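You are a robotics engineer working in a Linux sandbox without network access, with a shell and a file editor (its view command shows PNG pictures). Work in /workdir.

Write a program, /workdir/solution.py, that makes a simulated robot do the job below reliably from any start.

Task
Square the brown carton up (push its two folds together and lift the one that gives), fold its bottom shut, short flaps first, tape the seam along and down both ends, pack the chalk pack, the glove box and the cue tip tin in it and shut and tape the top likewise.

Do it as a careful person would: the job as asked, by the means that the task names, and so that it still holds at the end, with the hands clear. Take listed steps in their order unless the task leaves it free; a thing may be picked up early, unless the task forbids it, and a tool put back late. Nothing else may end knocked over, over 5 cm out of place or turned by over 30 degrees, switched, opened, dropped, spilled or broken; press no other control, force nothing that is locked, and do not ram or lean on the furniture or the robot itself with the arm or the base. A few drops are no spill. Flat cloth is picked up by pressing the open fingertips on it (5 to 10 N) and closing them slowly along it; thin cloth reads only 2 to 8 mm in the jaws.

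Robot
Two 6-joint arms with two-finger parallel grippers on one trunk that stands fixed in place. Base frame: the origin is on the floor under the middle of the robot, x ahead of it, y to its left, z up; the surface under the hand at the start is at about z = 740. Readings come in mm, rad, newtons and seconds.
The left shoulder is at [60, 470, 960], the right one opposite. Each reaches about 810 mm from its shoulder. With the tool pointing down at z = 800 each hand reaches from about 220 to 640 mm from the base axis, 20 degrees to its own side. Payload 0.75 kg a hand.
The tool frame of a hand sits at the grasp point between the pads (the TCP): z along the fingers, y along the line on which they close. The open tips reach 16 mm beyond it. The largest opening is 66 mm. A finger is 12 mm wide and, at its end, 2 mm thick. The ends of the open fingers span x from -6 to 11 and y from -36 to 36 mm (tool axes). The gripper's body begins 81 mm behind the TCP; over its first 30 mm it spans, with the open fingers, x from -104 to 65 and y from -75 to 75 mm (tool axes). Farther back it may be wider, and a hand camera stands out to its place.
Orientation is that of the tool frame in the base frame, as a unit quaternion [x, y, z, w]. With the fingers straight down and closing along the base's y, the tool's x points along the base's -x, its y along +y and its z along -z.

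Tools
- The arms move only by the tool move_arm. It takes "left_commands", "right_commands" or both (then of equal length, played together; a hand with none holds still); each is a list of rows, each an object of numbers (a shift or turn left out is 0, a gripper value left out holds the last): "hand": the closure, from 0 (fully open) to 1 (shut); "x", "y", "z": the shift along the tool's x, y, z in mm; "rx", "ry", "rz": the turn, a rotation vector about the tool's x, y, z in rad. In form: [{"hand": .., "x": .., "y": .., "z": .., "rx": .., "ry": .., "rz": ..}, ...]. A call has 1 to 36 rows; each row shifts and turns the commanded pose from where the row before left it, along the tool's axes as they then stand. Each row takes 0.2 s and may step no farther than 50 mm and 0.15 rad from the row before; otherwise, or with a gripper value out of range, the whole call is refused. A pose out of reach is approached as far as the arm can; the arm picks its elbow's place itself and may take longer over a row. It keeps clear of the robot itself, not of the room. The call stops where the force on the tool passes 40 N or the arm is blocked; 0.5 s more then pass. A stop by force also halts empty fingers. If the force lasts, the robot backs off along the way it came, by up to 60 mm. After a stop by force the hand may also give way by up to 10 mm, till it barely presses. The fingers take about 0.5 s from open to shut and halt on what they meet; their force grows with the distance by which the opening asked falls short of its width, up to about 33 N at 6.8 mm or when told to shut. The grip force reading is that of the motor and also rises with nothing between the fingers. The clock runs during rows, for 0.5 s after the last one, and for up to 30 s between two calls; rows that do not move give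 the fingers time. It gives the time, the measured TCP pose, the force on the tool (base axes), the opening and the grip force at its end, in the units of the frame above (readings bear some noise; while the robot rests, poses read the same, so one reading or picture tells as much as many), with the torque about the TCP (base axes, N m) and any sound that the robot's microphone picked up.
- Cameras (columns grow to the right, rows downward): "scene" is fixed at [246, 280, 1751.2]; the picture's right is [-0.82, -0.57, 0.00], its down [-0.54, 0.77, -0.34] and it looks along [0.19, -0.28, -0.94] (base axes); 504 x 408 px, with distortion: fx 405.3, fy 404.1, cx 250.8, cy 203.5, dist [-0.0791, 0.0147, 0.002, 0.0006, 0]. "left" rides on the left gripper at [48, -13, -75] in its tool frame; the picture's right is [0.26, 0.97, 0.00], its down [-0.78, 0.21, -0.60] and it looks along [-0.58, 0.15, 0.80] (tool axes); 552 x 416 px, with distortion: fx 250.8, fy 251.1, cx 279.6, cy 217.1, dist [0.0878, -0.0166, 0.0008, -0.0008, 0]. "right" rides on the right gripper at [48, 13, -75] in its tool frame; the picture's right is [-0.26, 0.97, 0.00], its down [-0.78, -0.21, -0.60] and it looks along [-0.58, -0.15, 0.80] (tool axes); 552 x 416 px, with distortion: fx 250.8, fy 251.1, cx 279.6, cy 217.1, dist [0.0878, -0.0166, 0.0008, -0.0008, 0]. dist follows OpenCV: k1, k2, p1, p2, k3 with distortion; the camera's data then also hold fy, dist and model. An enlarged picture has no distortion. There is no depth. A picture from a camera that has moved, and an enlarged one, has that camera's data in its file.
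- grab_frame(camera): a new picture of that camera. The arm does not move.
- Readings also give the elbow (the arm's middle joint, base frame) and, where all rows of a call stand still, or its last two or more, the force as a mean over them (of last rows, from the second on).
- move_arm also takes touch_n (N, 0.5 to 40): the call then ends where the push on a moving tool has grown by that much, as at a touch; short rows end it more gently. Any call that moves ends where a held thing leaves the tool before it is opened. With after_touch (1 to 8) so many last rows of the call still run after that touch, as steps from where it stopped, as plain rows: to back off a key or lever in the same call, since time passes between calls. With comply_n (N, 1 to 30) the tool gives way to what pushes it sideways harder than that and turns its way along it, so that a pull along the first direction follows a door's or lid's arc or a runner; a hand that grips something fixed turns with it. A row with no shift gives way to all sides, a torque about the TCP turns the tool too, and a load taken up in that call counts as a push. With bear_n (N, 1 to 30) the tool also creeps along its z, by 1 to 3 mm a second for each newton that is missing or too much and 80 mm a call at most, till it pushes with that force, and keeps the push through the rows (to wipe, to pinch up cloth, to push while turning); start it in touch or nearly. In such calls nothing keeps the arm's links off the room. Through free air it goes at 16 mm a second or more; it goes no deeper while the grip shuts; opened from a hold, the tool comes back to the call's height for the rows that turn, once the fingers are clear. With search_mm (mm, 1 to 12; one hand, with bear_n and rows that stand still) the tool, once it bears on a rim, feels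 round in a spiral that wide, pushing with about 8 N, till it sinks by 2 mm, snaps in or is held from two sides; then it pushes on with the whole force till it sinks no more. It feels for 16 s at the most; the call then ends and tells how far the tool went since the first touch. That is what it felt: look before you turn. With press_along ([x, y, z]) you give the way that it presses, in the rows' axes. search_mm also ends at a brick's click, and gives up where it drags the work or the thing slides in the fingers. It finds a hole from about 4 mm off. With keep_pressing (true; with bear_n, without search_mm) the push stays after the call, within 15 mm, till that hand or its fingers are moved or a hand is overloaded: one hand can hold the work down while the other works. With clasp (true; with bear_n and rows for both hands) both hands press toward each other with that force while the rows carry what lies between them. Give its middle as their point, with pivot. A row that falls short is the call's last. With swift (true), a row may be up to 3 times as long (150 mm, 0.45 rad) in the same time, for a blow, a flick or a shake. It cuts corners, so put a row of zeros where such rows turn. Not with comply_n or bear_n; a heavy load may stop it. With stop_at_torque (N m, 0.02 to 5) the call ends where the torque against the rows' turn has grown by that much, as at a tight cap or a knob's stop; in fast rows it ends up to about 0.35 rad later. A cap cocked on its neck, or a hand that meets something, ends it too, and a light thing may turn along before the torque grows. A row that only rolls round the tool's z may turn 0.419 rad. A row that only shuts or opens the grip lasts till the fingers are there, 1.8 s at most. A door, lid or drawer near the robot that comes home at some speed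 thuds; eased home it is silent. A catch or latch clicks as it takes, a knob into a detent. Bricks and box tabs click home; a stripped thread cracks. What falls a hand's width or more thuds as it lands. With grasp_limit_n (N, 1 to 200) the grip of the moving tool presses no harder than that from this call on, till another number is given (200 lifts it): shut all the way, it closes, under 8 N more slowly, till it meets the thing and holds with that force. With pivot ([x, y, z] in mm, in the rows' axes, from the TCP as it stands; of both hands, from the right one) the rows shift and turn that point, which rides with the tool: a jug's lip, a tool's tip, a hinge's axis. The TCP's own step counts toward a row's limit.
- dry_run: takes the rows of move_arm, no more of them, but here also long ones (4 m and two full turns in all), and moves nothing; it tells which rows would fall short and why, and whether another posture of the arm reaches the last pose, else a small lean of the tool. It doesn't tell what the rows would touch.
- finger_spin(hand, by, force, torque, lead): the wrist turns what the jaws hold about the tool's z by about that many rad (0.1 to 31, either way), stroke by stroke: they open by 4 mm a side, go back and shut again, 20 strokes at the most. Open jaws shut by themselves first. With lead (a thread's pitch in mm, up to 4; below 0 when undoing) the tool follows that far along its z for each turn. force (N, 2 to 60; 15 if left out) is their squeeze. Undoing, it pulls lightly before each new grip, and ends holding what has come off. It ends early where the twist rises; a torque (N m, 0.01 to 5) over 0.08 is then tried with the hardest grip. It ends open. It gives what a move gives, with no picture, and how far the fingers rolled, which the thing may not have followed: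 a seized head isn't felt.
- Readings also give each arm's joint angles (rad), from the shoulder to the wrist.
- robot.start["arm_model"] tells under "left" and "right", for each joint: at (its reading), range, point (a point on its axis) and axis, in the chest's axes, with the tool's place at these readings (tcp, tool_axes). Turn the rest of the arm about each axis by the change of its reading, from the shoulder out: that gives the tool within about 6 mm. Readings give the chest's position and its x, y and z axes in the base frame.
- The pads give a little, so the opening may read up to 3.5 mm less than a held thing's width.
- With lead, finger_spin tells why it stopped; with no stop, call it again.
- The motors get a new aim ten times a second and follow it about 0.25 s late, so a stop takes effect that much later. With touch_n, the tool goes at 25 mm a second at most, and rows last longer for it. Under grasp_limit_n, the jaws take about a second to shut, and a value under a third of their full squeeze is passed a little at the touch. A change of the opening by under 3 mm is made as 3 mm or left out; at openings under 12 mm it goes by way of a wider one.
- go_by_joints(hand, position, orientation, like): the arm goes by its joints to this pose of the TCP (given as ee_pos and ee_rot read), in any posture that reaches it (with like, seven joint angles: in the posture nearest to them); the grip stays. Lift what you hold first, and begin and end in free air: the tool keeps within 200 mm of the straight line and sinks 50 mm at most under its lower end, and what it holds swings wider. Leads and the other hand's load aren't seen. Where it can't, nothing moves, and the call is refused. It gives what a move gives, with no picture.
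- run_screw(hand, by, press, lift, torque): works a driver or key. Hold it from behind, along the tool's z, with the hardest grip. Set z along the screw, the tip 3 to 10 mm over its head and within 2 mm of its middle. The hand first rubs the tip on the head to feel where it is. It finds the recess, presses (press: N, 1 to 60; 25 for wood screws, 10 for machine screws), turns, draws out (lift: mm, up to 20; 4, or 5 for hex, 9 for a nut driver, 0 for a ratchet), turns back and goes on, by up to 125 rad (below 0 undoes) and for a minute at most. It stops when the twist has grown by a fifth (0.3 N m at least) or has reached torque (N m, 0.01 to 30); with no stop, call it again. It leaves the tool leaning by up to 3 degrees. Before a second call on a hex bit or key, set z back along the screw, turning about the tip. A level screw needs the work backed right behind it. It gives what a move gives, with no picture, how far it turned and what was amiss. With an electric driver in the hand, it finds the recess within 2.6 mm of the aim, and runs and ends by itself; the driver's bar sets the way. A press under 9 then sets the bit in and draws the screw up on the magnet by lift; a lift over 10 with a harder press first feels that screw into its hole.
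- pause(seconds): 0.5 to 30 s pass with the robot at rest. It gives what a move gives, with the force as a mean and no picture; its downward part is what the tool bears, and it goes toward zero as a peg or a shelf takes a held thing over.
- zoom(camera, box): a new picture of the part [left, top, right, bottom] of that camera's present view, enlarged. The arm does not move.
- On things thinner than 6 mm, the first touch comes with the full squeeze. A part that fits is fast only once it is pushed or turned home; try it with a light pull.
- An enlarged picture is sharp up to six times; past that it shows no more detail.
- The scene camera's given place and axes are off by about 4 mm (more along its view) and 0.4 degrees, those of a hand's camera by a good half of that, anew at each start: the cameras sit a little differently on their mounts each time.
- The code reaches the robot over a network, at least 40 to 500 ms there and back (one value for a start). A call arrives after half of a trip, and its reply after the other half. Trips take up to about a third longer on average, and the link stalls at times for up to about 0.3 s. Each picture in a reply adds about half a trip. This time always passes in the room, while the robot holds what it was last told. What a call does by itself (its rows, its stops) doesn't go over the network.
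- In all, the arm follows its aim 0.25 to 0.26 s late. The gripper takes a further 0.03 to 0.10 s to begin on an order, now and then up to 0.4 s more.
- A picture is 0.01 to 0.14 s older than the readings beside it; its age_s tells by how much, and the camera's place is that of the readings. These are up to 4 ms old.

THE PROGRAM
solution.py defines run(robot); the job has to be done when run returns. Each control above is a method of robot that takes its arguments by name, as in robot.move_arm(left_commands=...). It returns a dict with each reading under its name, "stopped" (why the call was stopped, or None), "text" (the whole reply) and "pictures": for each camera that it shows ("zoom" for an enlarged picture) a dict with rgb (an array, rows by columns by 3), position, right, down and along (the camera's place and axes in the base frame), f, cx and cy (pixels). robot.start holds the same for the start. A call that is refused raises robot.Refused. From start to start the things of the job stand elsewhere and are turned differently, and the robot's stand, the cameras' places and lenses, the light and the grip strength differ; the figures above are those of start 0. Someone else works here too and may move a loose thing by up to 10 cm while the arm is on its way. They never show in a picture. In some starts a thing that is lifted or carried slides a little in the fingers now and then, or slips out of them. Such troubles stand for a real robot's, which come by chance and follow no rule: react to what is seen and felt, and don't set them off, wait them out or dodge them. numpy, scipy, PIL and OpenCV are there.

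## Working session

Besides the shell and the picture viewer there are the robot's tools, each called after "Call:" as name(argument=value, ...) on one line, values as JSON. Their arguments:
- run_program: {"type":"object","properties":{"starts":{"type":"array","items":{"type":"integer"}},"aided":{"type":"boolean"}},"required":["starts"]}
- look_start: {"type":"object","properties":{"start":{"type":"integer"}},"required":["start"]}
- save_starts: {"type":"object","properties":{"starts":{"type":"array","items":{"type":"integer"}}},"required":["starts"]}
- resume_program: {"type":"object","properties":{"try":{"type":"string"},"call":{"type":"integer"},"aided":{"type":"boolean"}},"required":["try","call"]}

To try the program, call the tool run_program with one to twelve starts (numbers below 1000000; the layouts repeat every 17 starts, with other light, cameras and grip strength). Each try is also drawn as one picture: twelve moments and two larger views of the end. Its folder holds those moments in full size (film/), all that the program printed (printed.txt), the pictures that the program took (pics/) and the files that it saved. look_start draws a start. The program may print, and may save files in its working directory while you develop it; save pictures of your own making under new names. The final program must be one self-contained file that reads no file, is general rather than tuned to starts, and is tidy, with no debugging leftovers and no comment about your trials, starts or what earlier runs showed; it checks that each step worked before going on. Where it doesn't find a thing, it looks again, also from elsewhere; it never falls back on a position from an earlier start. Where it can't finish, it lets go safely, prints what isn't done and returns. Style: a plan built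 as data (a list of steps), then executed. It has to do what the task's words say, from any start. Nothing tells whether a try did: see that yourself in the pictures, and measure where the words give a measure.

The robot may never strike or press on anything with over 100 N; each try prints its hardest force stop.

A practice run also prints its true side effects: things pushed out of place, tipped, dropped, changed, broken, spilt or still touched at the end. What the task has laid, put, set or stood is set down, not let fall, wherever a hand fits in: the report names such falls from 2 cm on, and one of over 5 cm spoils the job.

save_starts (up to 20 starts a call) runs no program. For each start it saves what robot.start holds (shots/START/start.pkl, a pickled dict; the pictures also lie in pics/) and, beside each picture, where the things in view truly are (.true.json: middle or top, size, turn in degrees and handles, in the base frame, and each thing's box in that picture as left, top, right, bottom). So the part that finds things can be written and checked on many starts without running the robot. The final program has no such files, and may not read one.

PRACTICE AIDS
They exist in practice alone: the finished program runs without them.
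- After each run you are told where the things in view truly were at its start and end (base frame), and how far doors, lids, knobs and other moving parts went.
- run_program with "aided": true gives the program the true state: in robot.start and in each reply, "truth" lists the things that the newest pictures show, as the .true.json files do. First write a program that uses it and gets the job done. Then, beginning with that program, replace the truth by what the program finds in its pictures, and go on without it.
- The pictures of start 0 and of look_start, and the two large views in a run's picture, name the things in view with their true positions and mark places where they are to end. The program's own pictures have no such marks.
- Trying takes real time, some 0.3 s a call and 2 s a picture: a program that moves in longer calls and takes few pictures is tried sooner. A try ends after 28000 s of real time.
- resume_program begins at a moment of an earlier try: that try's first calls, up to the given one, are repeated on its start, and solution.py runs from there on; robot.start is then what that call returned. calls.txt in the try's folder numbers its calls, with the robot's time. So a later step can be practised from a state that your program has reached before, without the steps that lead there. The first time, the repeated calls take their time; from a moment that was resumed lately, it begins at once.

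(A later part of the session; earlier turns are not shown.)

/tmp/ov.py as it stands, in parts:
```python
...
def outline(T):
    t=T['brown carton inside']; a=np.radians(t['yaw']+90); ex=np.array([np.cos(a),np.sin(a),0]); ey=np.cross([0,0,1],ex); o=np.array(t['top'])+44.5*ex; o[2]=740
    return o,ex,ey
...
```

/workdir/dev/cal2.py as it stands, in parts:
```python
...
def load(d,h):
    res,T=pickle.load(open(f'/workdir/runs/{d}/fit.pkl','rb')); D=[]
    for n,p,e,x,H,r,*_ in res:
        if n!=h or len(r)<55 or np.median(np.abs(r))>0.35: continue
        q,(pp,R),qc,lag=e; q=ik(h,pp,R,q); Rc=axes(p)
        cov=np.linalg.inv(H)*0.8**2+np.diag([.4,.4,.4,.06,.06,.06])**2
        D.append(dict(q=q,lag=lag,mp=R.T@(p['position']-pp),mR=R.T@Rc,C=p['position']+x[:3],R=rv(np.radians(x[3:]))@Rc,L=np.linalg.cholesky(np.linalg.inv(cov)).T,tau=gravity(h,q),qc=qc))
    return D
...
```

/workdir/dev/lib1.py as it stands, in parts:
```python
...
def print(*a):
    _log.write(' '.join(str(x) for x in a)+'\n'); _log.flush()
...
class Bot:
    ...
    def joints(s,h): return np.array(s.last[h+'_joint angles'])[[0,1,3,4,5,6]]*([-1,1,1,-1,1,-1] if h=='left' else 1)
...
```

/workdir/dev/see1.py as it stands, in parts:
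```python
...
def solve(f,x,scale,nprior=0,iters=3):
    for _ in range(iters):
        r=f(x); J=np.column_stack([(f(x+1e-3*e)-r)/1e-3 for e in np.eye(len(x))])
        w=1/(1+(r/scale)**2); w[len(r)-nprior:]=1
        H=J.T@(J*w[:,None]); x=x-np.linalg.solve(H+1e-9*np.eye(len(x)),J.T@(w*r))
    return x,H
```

View /tmp/m1.png

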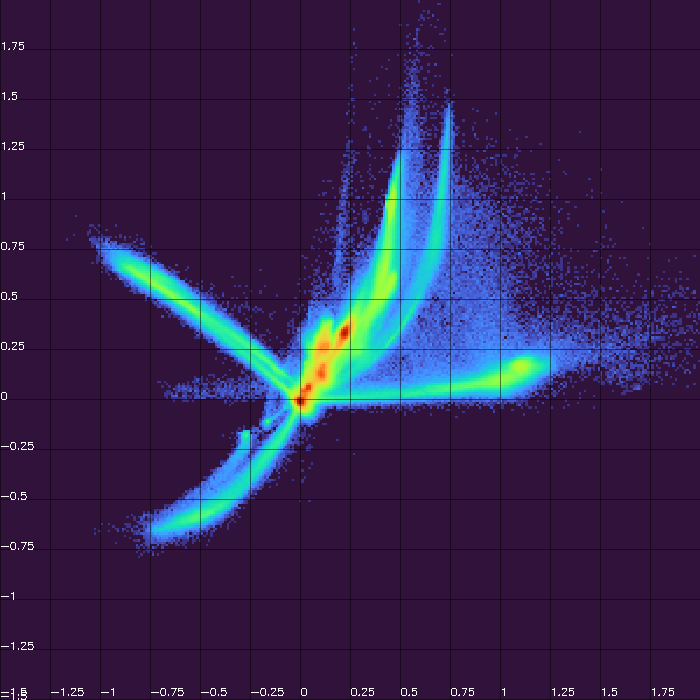

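```bash
cd /workdir; mkdir -p src; cat > src/p1_base.py <<'E'
"""Square up a flat carton, fold and tape its bottom, pack three things, fold and tape its top.

Lengths are in mm, forces in N, joint angles in rad and all other angles in degrees.
"""
from collections import namedtuple
from dataclasses import dataclass, field, replace

import cv2
import numpy as np
from scipy.spatial.transform import Rotation

X, Y, Z = np.eye(3)
ZERO = np.zeros(3)
SIDE = {"left": 1, "right": -1}
TABLE = 740.0


class Setback(Exception):
    """A step did not go as it should."""


# ---------------------------------------------------------------- geometry

def cos(degrees):
    return np.cos(np.radians(degrees))


def sin(degrees):
    return np.sin(np.radians(degrees))


def norm(v):
    return float(np.linalg.norm(v))


def unit(v):
    return np.asarray(v, float) / norm(v)


def cross(a, b):
    return np.array([a[1] * b[2] - a[2] * b[1], a[2] * b[0] - a[0] * b[2], a[0] * b[1] - a[1] * b[0]])


def heading(degrees):
    return np.array([cos(degrees), sin(degrees), 0.0])


def wrap(degrees, period=360):
    return (degrees + period / 2) % period - period / 2


def turn(vector):
    """The rotation by a rotation vector given in degrees."""
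    return cv2.Rodrigues(np.radians(np.asarray(vector, float)))[0]


def angle_between(A, B):
    return np.degrees(np.arccos(np.clip((np.trace(A.T @ B) - 1) / 2, -1, 1)))


def frame(z, x):
    """The axes with the given z whose x is as near to the given one as can be."""
    z = unit(z)
    y = unit(cross(z, x))
    return np.column_stack([cross(y, z), y, z])


def leaning(towards, degrees):
    """The direction of fingers that point down and lean their tips that far towards a side."""
    return towards * sin(degrees) - Z * cos(degrees)


# ---------------------------------------------------------------- kinematics

UPPER_ARM, FOREARM, HAND = np.array([59.55, 0.0, 300.0]), 300.0, 199.7
JOINT_LOW = np.radians([-175, -104, 22, -175, -105, -175])
JOINT_HIGH = np.radians([175, 70, 178, 175, 126, 175])
JOINT_STIFFNESS = np.array([80.0, 450, 350, 60, 90, 15])
JOINT_FRICTION = np.array([0.004, 0.0095, 0.009, 0.004, 0.004, 0.007])
JOINT_SAG = np.array([0, 0.002, 0.002, 0, 0, 0])


def shoulder(hand):
    return np.array([60.0, 470.0 * SIDE[hand], 960.0])


def about_y(a):
    c, s = np.cos(a), np.sin(a)
    return np.array([[c, 0, s], [0, 1, 0], [-s, 0, c]])


def about_z(a):
    c, s = np.cos(a), np.sin(a)
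    return np.array([[c, -s, 0], [s, c, 0], [0, 0, 1]])


def chain(hand, q):
    """The tool's place and axes, and a point on each joint's axis with that axis."""
    waist = about_z(q[0])
    forearm = waist @ about_y(q[1] + q[2])
    rolled = forearm @ about_z(q[3])
    R = rolled @ about_y(q[4]) @ about_z(q[5])
    base = shoulder(hand)
    elbow = base + waist @ about_y(q[1]) @ UPPER_ARM
    wrist = elbow + FOREARM * forearm[:, 2]
    axes = [Z, waist[:, 1], waist[:, 1], forearm[:, 2], rolled[:, 1], R[:, 2]]
    return wrist + HAND * R[:, 2], R, [base, base, elbow, wrist, wrist, wrist], axes


def forward(hand, q):
    return chain(hand, q)[:2]


def postures(hand, p, R):
    """The two sets of joint angles for a tool pose; out of reach, the elbow leaves its range."""
    d = p - HAND * R[:, 2] - shoulder(hand)
    upper, crook = norm(UPPER_ARM), np.arctan2(UPPER_ARM[0], UPPER_ARM[2])
    bend = np.arccos(np.clip((d @ d - upper ** 2 - FOREARM ** 2) / (2 * upper * FOREARM), -1, 1))
    inner = np.arctan2(FOREARM * np.sin(bend), upper + FOREARM * np.cos(bend))
    arm = [np.arctan2(d[1], d[0]), np.arctan2(norm(d[:2]), d[2]) - inner - crook, bend + crook]
    M = (about_z(arm[0]) @ about_y(arm[1] + arm[2])).T @ R
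    return [np.array(arm + [np.arctan2(s * M[1, 2], s * M[0, 2]), s * np.arccos(np.clip(M[2, 2], -1, 1)),
                            np.arctan2(s * M[2, 1], -s * M[2, 0])]) for s in (1, -1)]


def inverse(hand, p, R, near):
    return min(postures(hand, p, R), key=lambda q: np.abs(q - near).sum())


@dataclass
class Aim:
    """Where the tool's point `at` is to be, the tool's axes, its push there and its closure."""
    p: np.ndarray
    R: np.ndarray
    push: np.ndarray = field(default_factory=ZERO.copy)
    grip: float = None
    at: np.ndarray = field(default_factory=ZERO.copy)

    @property
    def tcp(self):
        return self.p - self.R @ self.at

    def but(self, shift=ZERO, **changes):
        return replace(self, p=self.p + shift, **changes)

    def towards(self, other, t):
        p = self.tcp + self.R @ other.at
        R = self.R @ Rotation.from_rotvec(Rotation.from_matrix(self.R.T @ other.R).as_rotvec() * t).as_matrix()
        return Aim(p + (other.p - p) * t, R, self.push + (other.push - self.push) * t, other.grip, other.at)

    def rows_to(self, other, step):
        span = max(norm(other.tcp - self.tcp) / step, angle_between(self.R, other.R) / 7,
                   norm(other.push - self.push) / 3, 1)
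        return int(np.ceil(span - 1e-6))


class Arm:
    """One arm: turns true tool poses and pushes into rows for its soft, slightly misread joints."""

    def __init__(self, hand, reading):
        self.hand = hand
        self.offset = np.zeros(6)
        self.lag = np.zeros(6)
        self.weight, self.weight_at = 0.0, ZERO
        self.carried = np.zeros((0, 3))
        self.read(reading)
        self.restart()

    def read(self, reading):
        h, s = self.hand, SIDE[self.hand]
        self.read_pose = np.array(reading[h + "_ee_pos"], float), Rotation.from_quat(reading[h + "_ee_rot"]).as_matrix()
        angles = np.array(reading[h + "_joint angles"])[[0, 1, 3, 4, 5, 6]] * [-s, 1, 1, -s, 1, -s]
        self.read_q = inverse(h, *self.read_pose, angles)
        self.opening = reading[h + "_opening"]

    def restart(self):
        """Go on from where the arm stands, as the robot does after a stop."""
        self.command = self.read_pose
        self.q = self.read_q + self.offset
        self.aim = Aim(*self.pose())

    def trim(self, offset):
        self.q = self.q + offset - self.offset
        self.aim = Aim(*forward(self.hand, self.q))
        self.offset = offset

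    def pose(self):
        return forward(self.hand, self.read_q + self.offset)

    def error(self):
        p, R = self.pose()
        return p + R @ self.aim.at - self.aim.p

    def margin(self, q):
        return np.degrees(min((q - self.offset - JOINT_LOW).min(), (JOINT_HIGH - q + self.offset).min()))

    def ease(self, aims, q):
        """How far, in degrees, a path begun in posture q keeps from joint limits and the straight wrist."""
        worst = self.margin(q)
        for a, b in zip(aims, aims[1:]):
            n = a.rows_to(b, 40)
            for k in range(1, n + 1):
                c = a.towards(b, k / n) if k < n else b
                last, q = q, inverse(self.hand, c.tcp, c.R, q)
                worst = min(worst, self.margin(q), np.degrees(abs(q[4] - self.offset[4])) - 3,
                            40 - np.degrees(np.abs(q - last).max()))
                if worst < 0:
                    return worst
        return worst

    def best_posture(self, aims):
        """The ease of a path and the posture to begin it in."""
        options = [(self.ease(aims, q), q) for q in postures(self.hand, aims[0].tcp, aims[0].R)]
        return max(options, key=lambda o: min(o[0], 12) - np.abs(o[1] - self.q).max())

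    def row(self, aim):
        q = inverse(self.hand, aim.tcp, aim.R, self.q)
        if self.margin(q) < -3 or np.abs(q - self.q).max() > 0.8:
            raise Setback(f"the {self.hand} arm cannot reach {np.round(aim.tcp)}")
        self.lag = np.clip(self.lag + (q - self.q) / 0.003, -1, 1)
        self.q, self.aim = q, aim
        p, R, points, axes = chain(self.hand, q)
        torque = np.array([axis @ (cross(aim.p - point, aim.push) + cross(p + R @ self.weight_at - point, Z * self.weight))
                           for point, axis in zip(points, axes)]) / 1000
        p, R = forward(self.hand, q - self.offset - JOINT_SAG + JOINT_FRICTION * self.lag + torque / JOINT_STIFFNESS)
        p0, R0 = self.command
        shift, spin = R0.T @ (p - p0), Rotation.from_matrix(R0.T @ R).as_rotvec()
        shift *= 49.5 / max(49.5, norm(shift))
        spin *= 0.149 / max(0.149, norm(spin))
        self.command = p0 + R0 @ shift, R0 @ Rotation.from_rotvec(spin).as_matrix()
        row = dict(zip(("x", "y", "z", "rx", "ry", "rz"), map(float, [*shift, *spin])))
        if aim.grip is not None:
            row["hand"] = float(aim.grip)
        return row
E
cat > src/p2_see.py <<'E'


# ---------------------------------------------------------------- shapes

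class Boxes:
    """A shape made of boxes: their centres, their axes (as rows) and their half sizes."""

    CORNERS = np.array([[i, j, k] for i in (-1, 1) for j in (-1, 1) for k in (-1, 1)], float)

    def __init__(self, centres, axes, halves):
        self.centres, self.axes, self.halves = (np.asarray(v, float) for v in (centres, axes, halves))

    @classmethod
    def of(cls, parts):
        return cls(*zip(*parts))

    def placed(self, R, origin):
        return Boxes(self.centres @ R.T + origin, self.axes @ R.T, self.halves)

    def corners(self):
        return self.centres[:, None] + (self.CORNERS * self.halves[:, None]) @ self.axes

    def distance(self, points):
        local = np.abs(np.einsum("bij,nbj->nbi", self.axes, points[:, None] - self.centres)) - self.halves
        return float((np.linalg.norm(np.maximum(local, 0), axis=2) + np.minimum(local.max(2), 0)).min())

    def hit_by(self, origin, rays):
        start = np.einsum("bij,bj->bi", self.axes, origin - self.centres)
        step = (rays @ self.axes.reshape(-1, 3).T).reshape(len(rays), len(start), 3) + 1e-12
        a, b = (-self.halves - start) / step, (self.halves - start) / step
        return (np.maximum(a, b).min(2) > np.maximum(np.minimum(a, b).max(2), 0)).any(1)

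    def marks(self, spacing):
        """Points along the edges, as the box, the axis of the edge and the place in the box."""
        found = []
        for b, half in enumerate(self.halves):
            for k in np.nonzero(half > 3.5)[0]:
                n = max(2, int(2 * half[k] / spacing))
                for t in ((np.arange(n) + 0.5) / n * 2 - 1) * (half[k] - 2):
                    for s1, s2 in ((1, 1), (1, -1), (-1, 1), (-1, -1)):
                        place = half.copy()
                        place[k], place[k - 1], place[k - 2] = t, s1 * half[k - 1], s2 * half[k - 2]
                        found.append((b, k, place))
        return [np.array(v) for v in zip(*found)]

    def points(self, box, place):
        return self.centres[box] + np.einsum("ni,nij->nj", place, self.axes[box])


def block(centre, size):
    return [(centre, np.eye(3), np.array(size) / 2)]


def drum(centre, radius, height, n=8):
    half = [radius, radius * np.tan(np.pi / 2 / n), height / 2]
    return [(centre, about_z(np.pi * k / n), half) for k in range(n)]


LENGTH, WIDTH, BOARD, FLAP = 220.0, 150.0, 3.5, 76.0
LONG_CREASE, SHORT_CREASE = 50.75, 46.5


def tube(skew, lower=(0, 0, 0, 0), upper=(0, 0, 0, 0)):
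    """The carton round its middle, its length along x; flaps count from -y, +x, +y, -x, inward positive."""
    a, b = X * LENGTH / 2, heading(180 - skew) * WIDTH / 2
    parts = []
    for i, (middle, along) in enumerate(((-b, a), (a, b), (b, -a), (-a, -b))):
        d = unit(along)
        out = cross(d, Z)
        middle = middle + out * BOARD / 2
        crease, half_flap = (SHORT_CREASE, 72.0) if i % 2 else (LONG_CREASE, 107.2)
        parts.append((middle, [d, out, Z], [norm(along) + 0.4, BOARD / 2, crease]))
        for end, angle in ((-Z, lower[i]), (Z, upper[i])):
            u = end * cos(angle) - out * sin(angle)
            parts.append((middle + end * crease + u * FLAP / 2, [d, cross(u, d), u], [half_flap, BOARD / 2, FLAP / 2]))
    return Boxes.of(parts)


def lying_carton(skew):
    """The carton on one long wall, round the foot of that wall's middle, its open ends along x."""
    return tube(skew).placed(np.column_stack([Y, Z, X]), Z * BOARD + (Z * sin(skew) - Y * cos(skew)) * WIDTH / 2)


def inverted_carton(skew, *flaps):
    """The carton standing on the rims of its open top flaps."""
    return tube(skew, upper=flaps).placed(np.eye(3), Z * (LONG_CREASE + FLAP))


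def upright_carton(skew, *flaps):
    """The carton standing on its shut bottom."""
    return tube(skew, (90, 90, 90, 90), flaps).placed(np.eye(3), Z * (LONG_CREASE + BOARD / 2))


GUN_MIDDLE = 28.5
GUN_SHAPE = Boxes.of(block((-88.5, -17, GUN_MIDDLE), (129, 24, 30)) + drum((36, 9, GUN_MIDDLE), 53.5, 48))

# Each colour is one or more ranges of log(red / green) and log(green / blue).
CARD = ((0.15, 0.56, 0.2, 3),)
TAPE = ((0.35, 0.58, 0.5, 3),)
RED = ((0.5, 3, -0.15, 0.4),)
ORANGE = ((0.53, 0.9, 0.45, 3),)
GREEN = ((-3, -0.3, 0.2, 3),)
BLUE = ((-3, -0.22, -3, -0.26),)

Kind = namedtuple("Kind", "colour shape size period")
CHALK, GLOVE, TIN, GUN, CARTON = "chalk pack", "glove box", "cue tip tin", "tape gun", "carton"
KINDS = {
    CHALK: Kind(BLUE, Boxes.of(block((0, 0, 13), (96, 49, 26))), (96, 49, 26), 180),
    GLOVE: Kind(GREEN, Boxes.of(block((0, 0, 16), (80, 44, 32))), (80, 44, 32), 180),
    TIN: Kind(ORANGE, Boxes.of(drum((0, 0, 20), 25.3, 8, 6)), (51, 51, 24), 0),
    GUN: Kind(RED + TAPE, GUN_SHAPE, (307, 125, 58), 360),
}


def on_table(shape, pose):
    return shape.placed(turn(Z * pose[2]), [pose[0], pose[1], TABLE])


# ---------------------------------------------------------------- seeing

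def ramp(v):
    return np.clip(v, 0, 1)


def tint(rgb, colour):
    """How surely, from 0 to 1, white-balanced pixels are of a colour."""
    a, b = np.log(rgb[..., 0] / rgb[..., 1]), np.log(rgb[..., 1] / rgb[..., 2])
    depth = np.max([np.minimum(np.minimum(a - a0, a1 - a), np.minimum(b - b0, b1 - b)) for a0, a1, b0, b1 in colour], 0)
    return ramp(depth / 0.06 + 0.5) * ramp((rgb.max(-1) - 0.22) / 0.12)


def lit(rgb):
    """Dark pixels may be the robot, so they say nothing about what is behind."""
    return ramp((rgb.mean(-1) - 0.38) / 0.12)


def table_grey(rgb):
    rgb = rgb[::2, ::2].reshape(-1, 3) + 2.0
    grey = (np.ptp(np.log(rgb), axis=1) < 0.16) & (rgb.mean(1) > 65)
    return np.median(rgb[grey], 0) if grey.sum() > 1500 else None


Match = namedtuple("Match", "box place ray normal pixel sought")


class View:
    """A picture, undistorted and white-balanced, with the place of its camera."""

    def __init__(self, camera, picture, white, joints):
        self.camera, self.joints = camera, joints
        self.f, self.centre = picture["f"], np.array([picture["cx"], picture["cy"]])
        rgb = np.ascontiguousarray(picture["rgb"])
        if picture.get("dist") is not None:
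            given, wanted = (np.array([[self.f, 0, self.centre[0]], [0, fy, self.centre[1]], [0, 0, 1]])
                             for fy in (picture.get("fy", self.f), self.f))
            rgb = cv2.undistort(rgb, given, np.array(picture["dist"], float), None, wanted)
        self.rgb = (cv2.GaussianBlur(rgb.astype(np.float32), (0, 0), 0.5) + 2) / np.float32(white)
        self.size = np.array(rgb.shape[1::-1])
        u, _, v = np.linalg.svd(np.column_stack([picture["right"], picture["down"], picture["along"]]))
        self.given = self.C, self.R = np.array(picture["position"], float), u @ v
        self.votes = {}

    def corrected(self, trim):
        """The camera's true place, from six numbers for its mount and six for its arm's joints."""
        C, R = self.given
        if self.joints is None:
            return C + trim[:3], turn(trim[3:6]) @ R
        p0, R0 = forward(self.camera, self.joints)
        p1, R1 = forward(self.camera, self.joints + np.radians(trim[6:]))
        return p1 + R1 @ (R0.T @ (C - p0) + trim[:3]), R1 @ turn(trim[3:6]) @ R0.T @ R

    def pixels(self, rays):
        return np.clip(self.centre + self.f * rays[..., :2] / np.maximum(rays[..., 2:], 1e-3), -8000, 8000)

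    def project(self, points):
        return self.pixels((points - self.C) @ self.R)

    def sample(self, pixels):
        return cv2.remap(self.rgb, pixels.astype(np.float32), None, cv2.INTER_LINEAR, borderValue=(0.01,) * 3)

    def vote(self, colour):
        """Per pixel: for the colour (1), against it (-1) or silent (0)."""
        if colour not in self.votes:
            own = cv2.morphologyEx(tint(self.rgb, colour), cv2.MORPH_CLOSE, np.ones((3, 3)))
            self.votes[colour] = own - (1 - own) * lit(self.rgb)
        return self.votes[colour]

    def cover(self, corners, colour):
        """The votes within a shape's outline and the outline's area, both in square mm."""
        rays = (corners - self.C) @ self.R
        pixels = self.pixels(rays)
        low = np.clip(pixels.min((0, 1)), 0, self.size).astype(int)
        high = np.clip(pixels.max((0, 1)) + 2, 0, self.size).astype(int)
        if (high <= low).any():
            return np.zeros(2)
        mask = np.zeros((high - low)[::-1], np.uint8)
        for box in np.round((pixels - low) * 8).astype(np.int32):
            cv2.fillConvexPoly(mask, cv2.convexHull(box), 1, shift=3)
        area = cv2.countNonZero(mask) * (max(rays[..., 2].mean(), 50) / self.f) ** 2
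        return area * np.array([cv2.mean(self.vote(colour)[low[1]:high[1], low[0]:high[0]], mask)[0], 1])

    def blobs(self, colour, height, least):
        """Where patches of a colour would lie if they were at that height."""
        _, _, stats, middles = cv2.connectedComponentsWithStats((self.vote(colour) > 0.5).astype(np.uint8))
        for area, middle in zip(stats[1:, 4], middles[1:]):
            ray = self.R @ np.append((middle - self.centre) / self.f, 1)
            depth = (height - self.C[2]) / min(ray[2], -1e-3)
            if area > 12 and area * (depth / self.f) ** 2 > least:
                yield self.C + ray * depth

    def match(self, shape, marks, colour, reach):
        """Finds the picture's colour edges within so many pixels of the shape's outline."""
        box, axis, place = marks
        ray = shape.points(box, place) - self.C
        ray /= np.linalg.norm(ray, axis=1)[:, None]
        normal = np.cross(ray, shape.axes[box, axis])
        slant, pixels = np.linalg.norm(normal, axis=1), self.pixels(ray @ self.R)
        k = np.nonzero((slant > 0.3) & (pixels > 4).all(1) & (pixels < self.size - 5).all(1))[0]
        ray, normal = ray[k], normal[k] / slant[k, None]
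        ahead, behind = (shape.hit_by(self.C, ray + s / self.f * normal) for s in (0.15, -0.15))
        normal[ahead] *= -1
        k, ray, normal = (v[ahead != behind] for v in (k, ray, normal))
        bold = shape.hit_by(self.C, ray - 4 / self.f * normal) & ~shape.hit_by(self.C, ray + 5 / self.f * normal)
        k, ray, normal = k[bold], ray[bold] @ self.R, normal[bold] @ self.R
        pixel = ray[:, 2] ** 1.5 / self.f
        if not len(k):
            return Match(box[k], place[k], ray, normal, pixel, 0)
        t = np.arange(-reach - 4, reach + 4.1, 0.5)
        rgb = self.sample(self.pixels(ray[:, None] + normal[:, None] * (t * pixel[:, None])[..., None]))
        own = tint(rgb, colour)
        inside, outside = (np.cumsum(np.pad(v, ((0, 0), (1, 0))), 1) for v in (own, (1 - own) * lit(rgb)))
        j = np.arange(8, len(t) - 8)
        clear = (inside[:, j - 1] - inside[:, j - 8]) * (outside[:, j + 9] - outside[:, j + 2]) / 49
        best = (clear * (1 - 0.25 * (t[j] / reach) ** 2)).argmax(1)
        rows = np.arange(len(k))
        across = (rgb - rgb.mean(2, keepdims=True))[rows[:, None], j[best][:, None] + np.arange(-7, 8)]
        fall = np.einsum("nij,nj->ni", across[:, :-1] - across[:, 1:], across[:, :4].mean(1) - across[:, -4:].mean(1))
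        fall = np.maximum(fall, 0) ** 2 + 1e-12
        shift = t[j[best]] + fall @ np.arange(-3.25, 3.5, 0.5) / fall.sum(1)
        ray = ray + normal * (shift * pixel)[:, None]
        good = clear[rows, best] > 0.55
        return Match(box[k][good], place[k][good], ray[good], normal[good], pixel[good], len(k))


def misfit(camera, shape, match):
    """How many pixels the shape's outline lies outside the matched edges."""
    ray = (shape.points(match.box, match.place) - camera[0]) @ camera[1]
    return ((ray / np.linalg.norm(ray, axis=1)[:, None] - match.ray) * match.normal).sum(1) / match.pixel


def least_squares(residuals, x, prior, spread, scale, rounds):
    """Robust Gauss-Newton with a Gaussian prior; gives the estimate and its standard deviations."""
    stiffness = np.diag((2 * scale / np.asarray(spread, float)) ** 2)
    for _ in range(rounds):
        r = residuals(x)
        J = np.column_stack([(residuals(x + 1e-3 * e) - r) / 1e-3 for e in np.eye(len(x))])
        w = 1 / (1 + (r / scale) ** 2)
        H = J.T @ (J * w[:, None]) + stiffness
        x = x - np.linalg.solve(H, J.T @ (w * r) + stiffness @ (x - prior))
    return x, 2 * scale * np.sqrt(np.diag(np.linalg.inv(H)))


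def cover(views, shape, colour):
    corners = shape.corners()
    return sum(view.cover(corners, colour) for view in views)


def climb(views, build, colour, x, steps, halvings):
    """Pattern search for the parameters whose outlines hold most of the colour and least else."""
    x, steps = np.array(x, float), np.array(steps, float)
    best = cover(views, build(x), colour)[0]
    for _ in range(halvings):
        for _ in range(12):
            before = best
            for move in np.diag(steps)[steps > 0]:
                for trial in (x + move, x - move):
                    score = cover(views, build(trial), colour)[0]
                    if score > best + 1:
                        x, best = trial, score
                        break
            if best == before:
                break
        steps /= 2
    return x, best


Fit = namedtuple("Fit", "x doubt edges share matches")


def refine(views, build, colour, x, spread, reaches=(8, 4, 3), spacing=9):
    """Fits the parameters to the colour edges; counts the edges that agree and their share of those found."""
    prior = x = np.array(x, float)
    marks = build(x).marks(spacing)
    for reach in reaches:
        matches = [view.match(build(x), marks, colour, reach) for view in views]

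        def residuals(trial):
            shape = build(trial)
            return np.concatenate([misfit((v.C, v.R), shape, m) for v, m in zip(views, matches)])

        x, doubt = least_squares(residuals, x, prior, spread, reach / 5, 3)
    agree = np.abs(residuals(x)) < 1.5
    return Fit(x, doubt, int(agree.sum()), agree.sum() / max(1, len(agree)), matches)


def find_thing(views, name, guess=None):
    """The pose (x, y, yaw) of a loose thing on the table, or None."""
    kind = KINDS[name]

    def build(x):
        return on_table(kind.shape, x)

    seeds = []
    for view in views:
        for p in view.blobs(kind.colour, TABLE + 0.8 * kind.size[2], 0.15 * kind.size[1] ** 2):
            if 200 < p[0] < 800 and abs(p[1]) < 750 and all(norm(p - s) > 30 for s in seeds):
                seeds.append(p)
    starts = [(p[0], p[1], yaw) for p in seeds for yaw in range(0, max(kind.period, 1), 60)]
    starts += [] if guess is None else [guess]
    if not starts:
        return None
    steps = np.array([kind.size[1] / 4, kind.size[1] / 4, 16 * bool(kind.period)])
    x, _ = max((climb(views, build, kind.colour, s, steps, 2) for s in starts), key=lambda r: r[1])
    x, _ = climb(views, build, kind.colour, x, steps / 4, 3)
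    fit = refine(views, build, kind.colour, x, (10, 10, 10 if kind.period else 0.01), spacing=4)
    if fit.edges < 15 or fit.share < 0.6 or fit.doubt.max() > 2.5:
        return None
    return np.array([fit.x[0], fit.x[1], wrap(fit.x[2], kind.period or 360)])


def fit_trims(views, matches, carton, flat):
    """Finds the cameras' mounts, the joints' offsets and the flat carton's pose that explain all edges."""
    arm = [2, 2, 2, 0.25, 0.25, 0.25, 3, 3, 3, 3, 3, 3]
    spread = np.array([50, 50, 10] + [4, 4, 6, 0.4, 0.4, 0.4] + arm + arm) * 0.7
    parts = {"scene": slice(3, 9), "left": slice(9, 21), "right": slice(21, 33)}
    x = prior = np.concatenate([carton, np.zeros(30)])

    def residuals(trial):
        shape = on_table(flat, trial)
        return np.concatenate([misfit(v.corrected(trial[parts[v.camera]]), shape, m) for v, m in zip(views, matches)])

    for scale, rounds in ((4, 3), (2, 1), (1, 2)):
        x, _ = least_squares(residuals, x, prior, spread, scale, rounds)
    return x[:3], {camera: x[part] for camera, part in parts.items()}, np.median(np.abs(residuals(x)))
E
cat > dev/t3.py <<'E'
import pickle,json,time
exec(open('/workdir/src/p1_base.py').read()+open('/workdir/src/p2_see.py').read())
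np.set_printoptions(precision=1,suppress=True,linewidth=200)
for s in range(17):
    st=pickle.load(open(f'shots/{s}/start.pkl','rb')); p=st['pictures']['scene']; T={t['name']:t for t in json.load(open(f'shots/{s}/pics/000_scene.true.json'))['things']}
    v=View('scene',p,table_grey(p['rgb']),None); out=[]; t0=time.time()
    for n,tn in ((CHALK,CHALK),(GLOVE,GLOVE),(TIN,TIN),(GUN,'red tape gun')):
        x=find_thing([v],n); t=T.get(tn)
        out.append('--' if x is None and t is None else 'miss' if x is None else '?' if t is None else str(np.r_[x[:2]-t['centre'][:2],wrap(x[2]-t['yaw'],KINDS[n].period or 1e-6)]))
    flat=lying_carton(2); b=lambda x:on_table(flat,x)
    x,_=climb([v],b,CARD,(400,-60,0),(40,40,12),5); f=refine([v],b,CARD,x,(20,20,10))
    t=T.get('brown carton'); print(s,*out,f.x-[*t['centre'][:2],t['yaw']+90] if t else f.x,f.edges,round(f.share,2),round(time.time()-t0,1))
E
python3 dev/t3.py
```

```text
0 [ 4.9 -5.8 -0.2] [ 6.8 -6.3 -1.7] miss -- [ 4.9 -6.1 -0.4] 163 1.0 0.2
1 [ 18.2  27.6 -89.3] [ 8.4 -1.3 -3.2] [ 5.8 -4.1  0. ] [10.2 -5.8 -1.1] [ 7.8 -3.4  0.6] 175 1.0 0.2
2 [ 3.3  3.9 -1.1] [3.7 5.2 0.5] [ 4.8  7.8 -0. ] -- [ 2.5  1.6 -0.5] 111 0.96 0.2
3 [11.6 -0.7  0. ] [9.  2.5 2.1] miss miss [ 5.5  3.6 -0.6] 103 0.94 0.2
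4 miss [ 3.4  2.5 -0.4] miss [ 8.5  4.  -0.8] [5.6 3.1 0.9] 174 1.0 0.2
5 [ 9.4 13.1  0.1] [4.8 6.6 1.2] [ 3.9 10.9  0. ] ? [5.2 2.9 0.2] 96 1.0 0.2
6 [10.8 -2.8 -0.3] miss miss ? [ 9.2 -2.3 -0.3] 203 1.0 0.2
7 [-5.2  2.  -0.5] [-5.9  3.3 -2. ] [-4.8  4.7  0. ] -- [-5.2  3.8  0.6] 88 1.0 0.2
8 [-6.8 -0.4 -4.2] [-9.   1.   1.6] [-10.1   3.3  -0. ] ? [448.5 -57.4  -0.4] 107 0.96 0.2
9 [4.9 7.8 0.9] miss [ 187.6 -507.1   -0. ] ? [1.1 3.8 0.2] 109 1.0 0.2
10 [1.  3.8 0.4] [1.1 1.5 4.1] [-0.6  0.6  0. ] [ 0.3  3.3 -0.6] [329.8 -52.2  11.7] 80 0.98 0.2
11 [ 3.3  4.9 -0.9] [0.7 4.9 1.1] miss [ 3.7 -0.2  2.2] [ 2.3  2.5 -0.7] 94 0.96 0.2
12 [11.7  2.1  2.4] miss miss -- [ 475.1 -127.   -11.3] 106 0.96 0.2
13 [7.4 5.7 3.9] [7.  4.6 5.7] [ 5.6  2.5 -0. ] ? [6.9 1.6 0.2] 191 0.98 0.2
14 [11.9 21.3  1.6] [15.  19.7 -0.5] [14.5 16.4  0. ] ? [13.3 12.5 -0.8] 81 0.89 0.2
15 [10.7  1.6 -0.8] [ 8.4 -0.   0.3] [ 6.5 -0.9  0. ] [ 9.6 -3.1 -0.9] [ 8.5 -1.4  0.1] 158 1.0 0.2
16 [-2.1 11.8  0.3] [-4.1  9.9  2.6] [-3.2  8.8 -0. ] ? [-1.2  8.4 -0.3] 125 1.0 0.2
```

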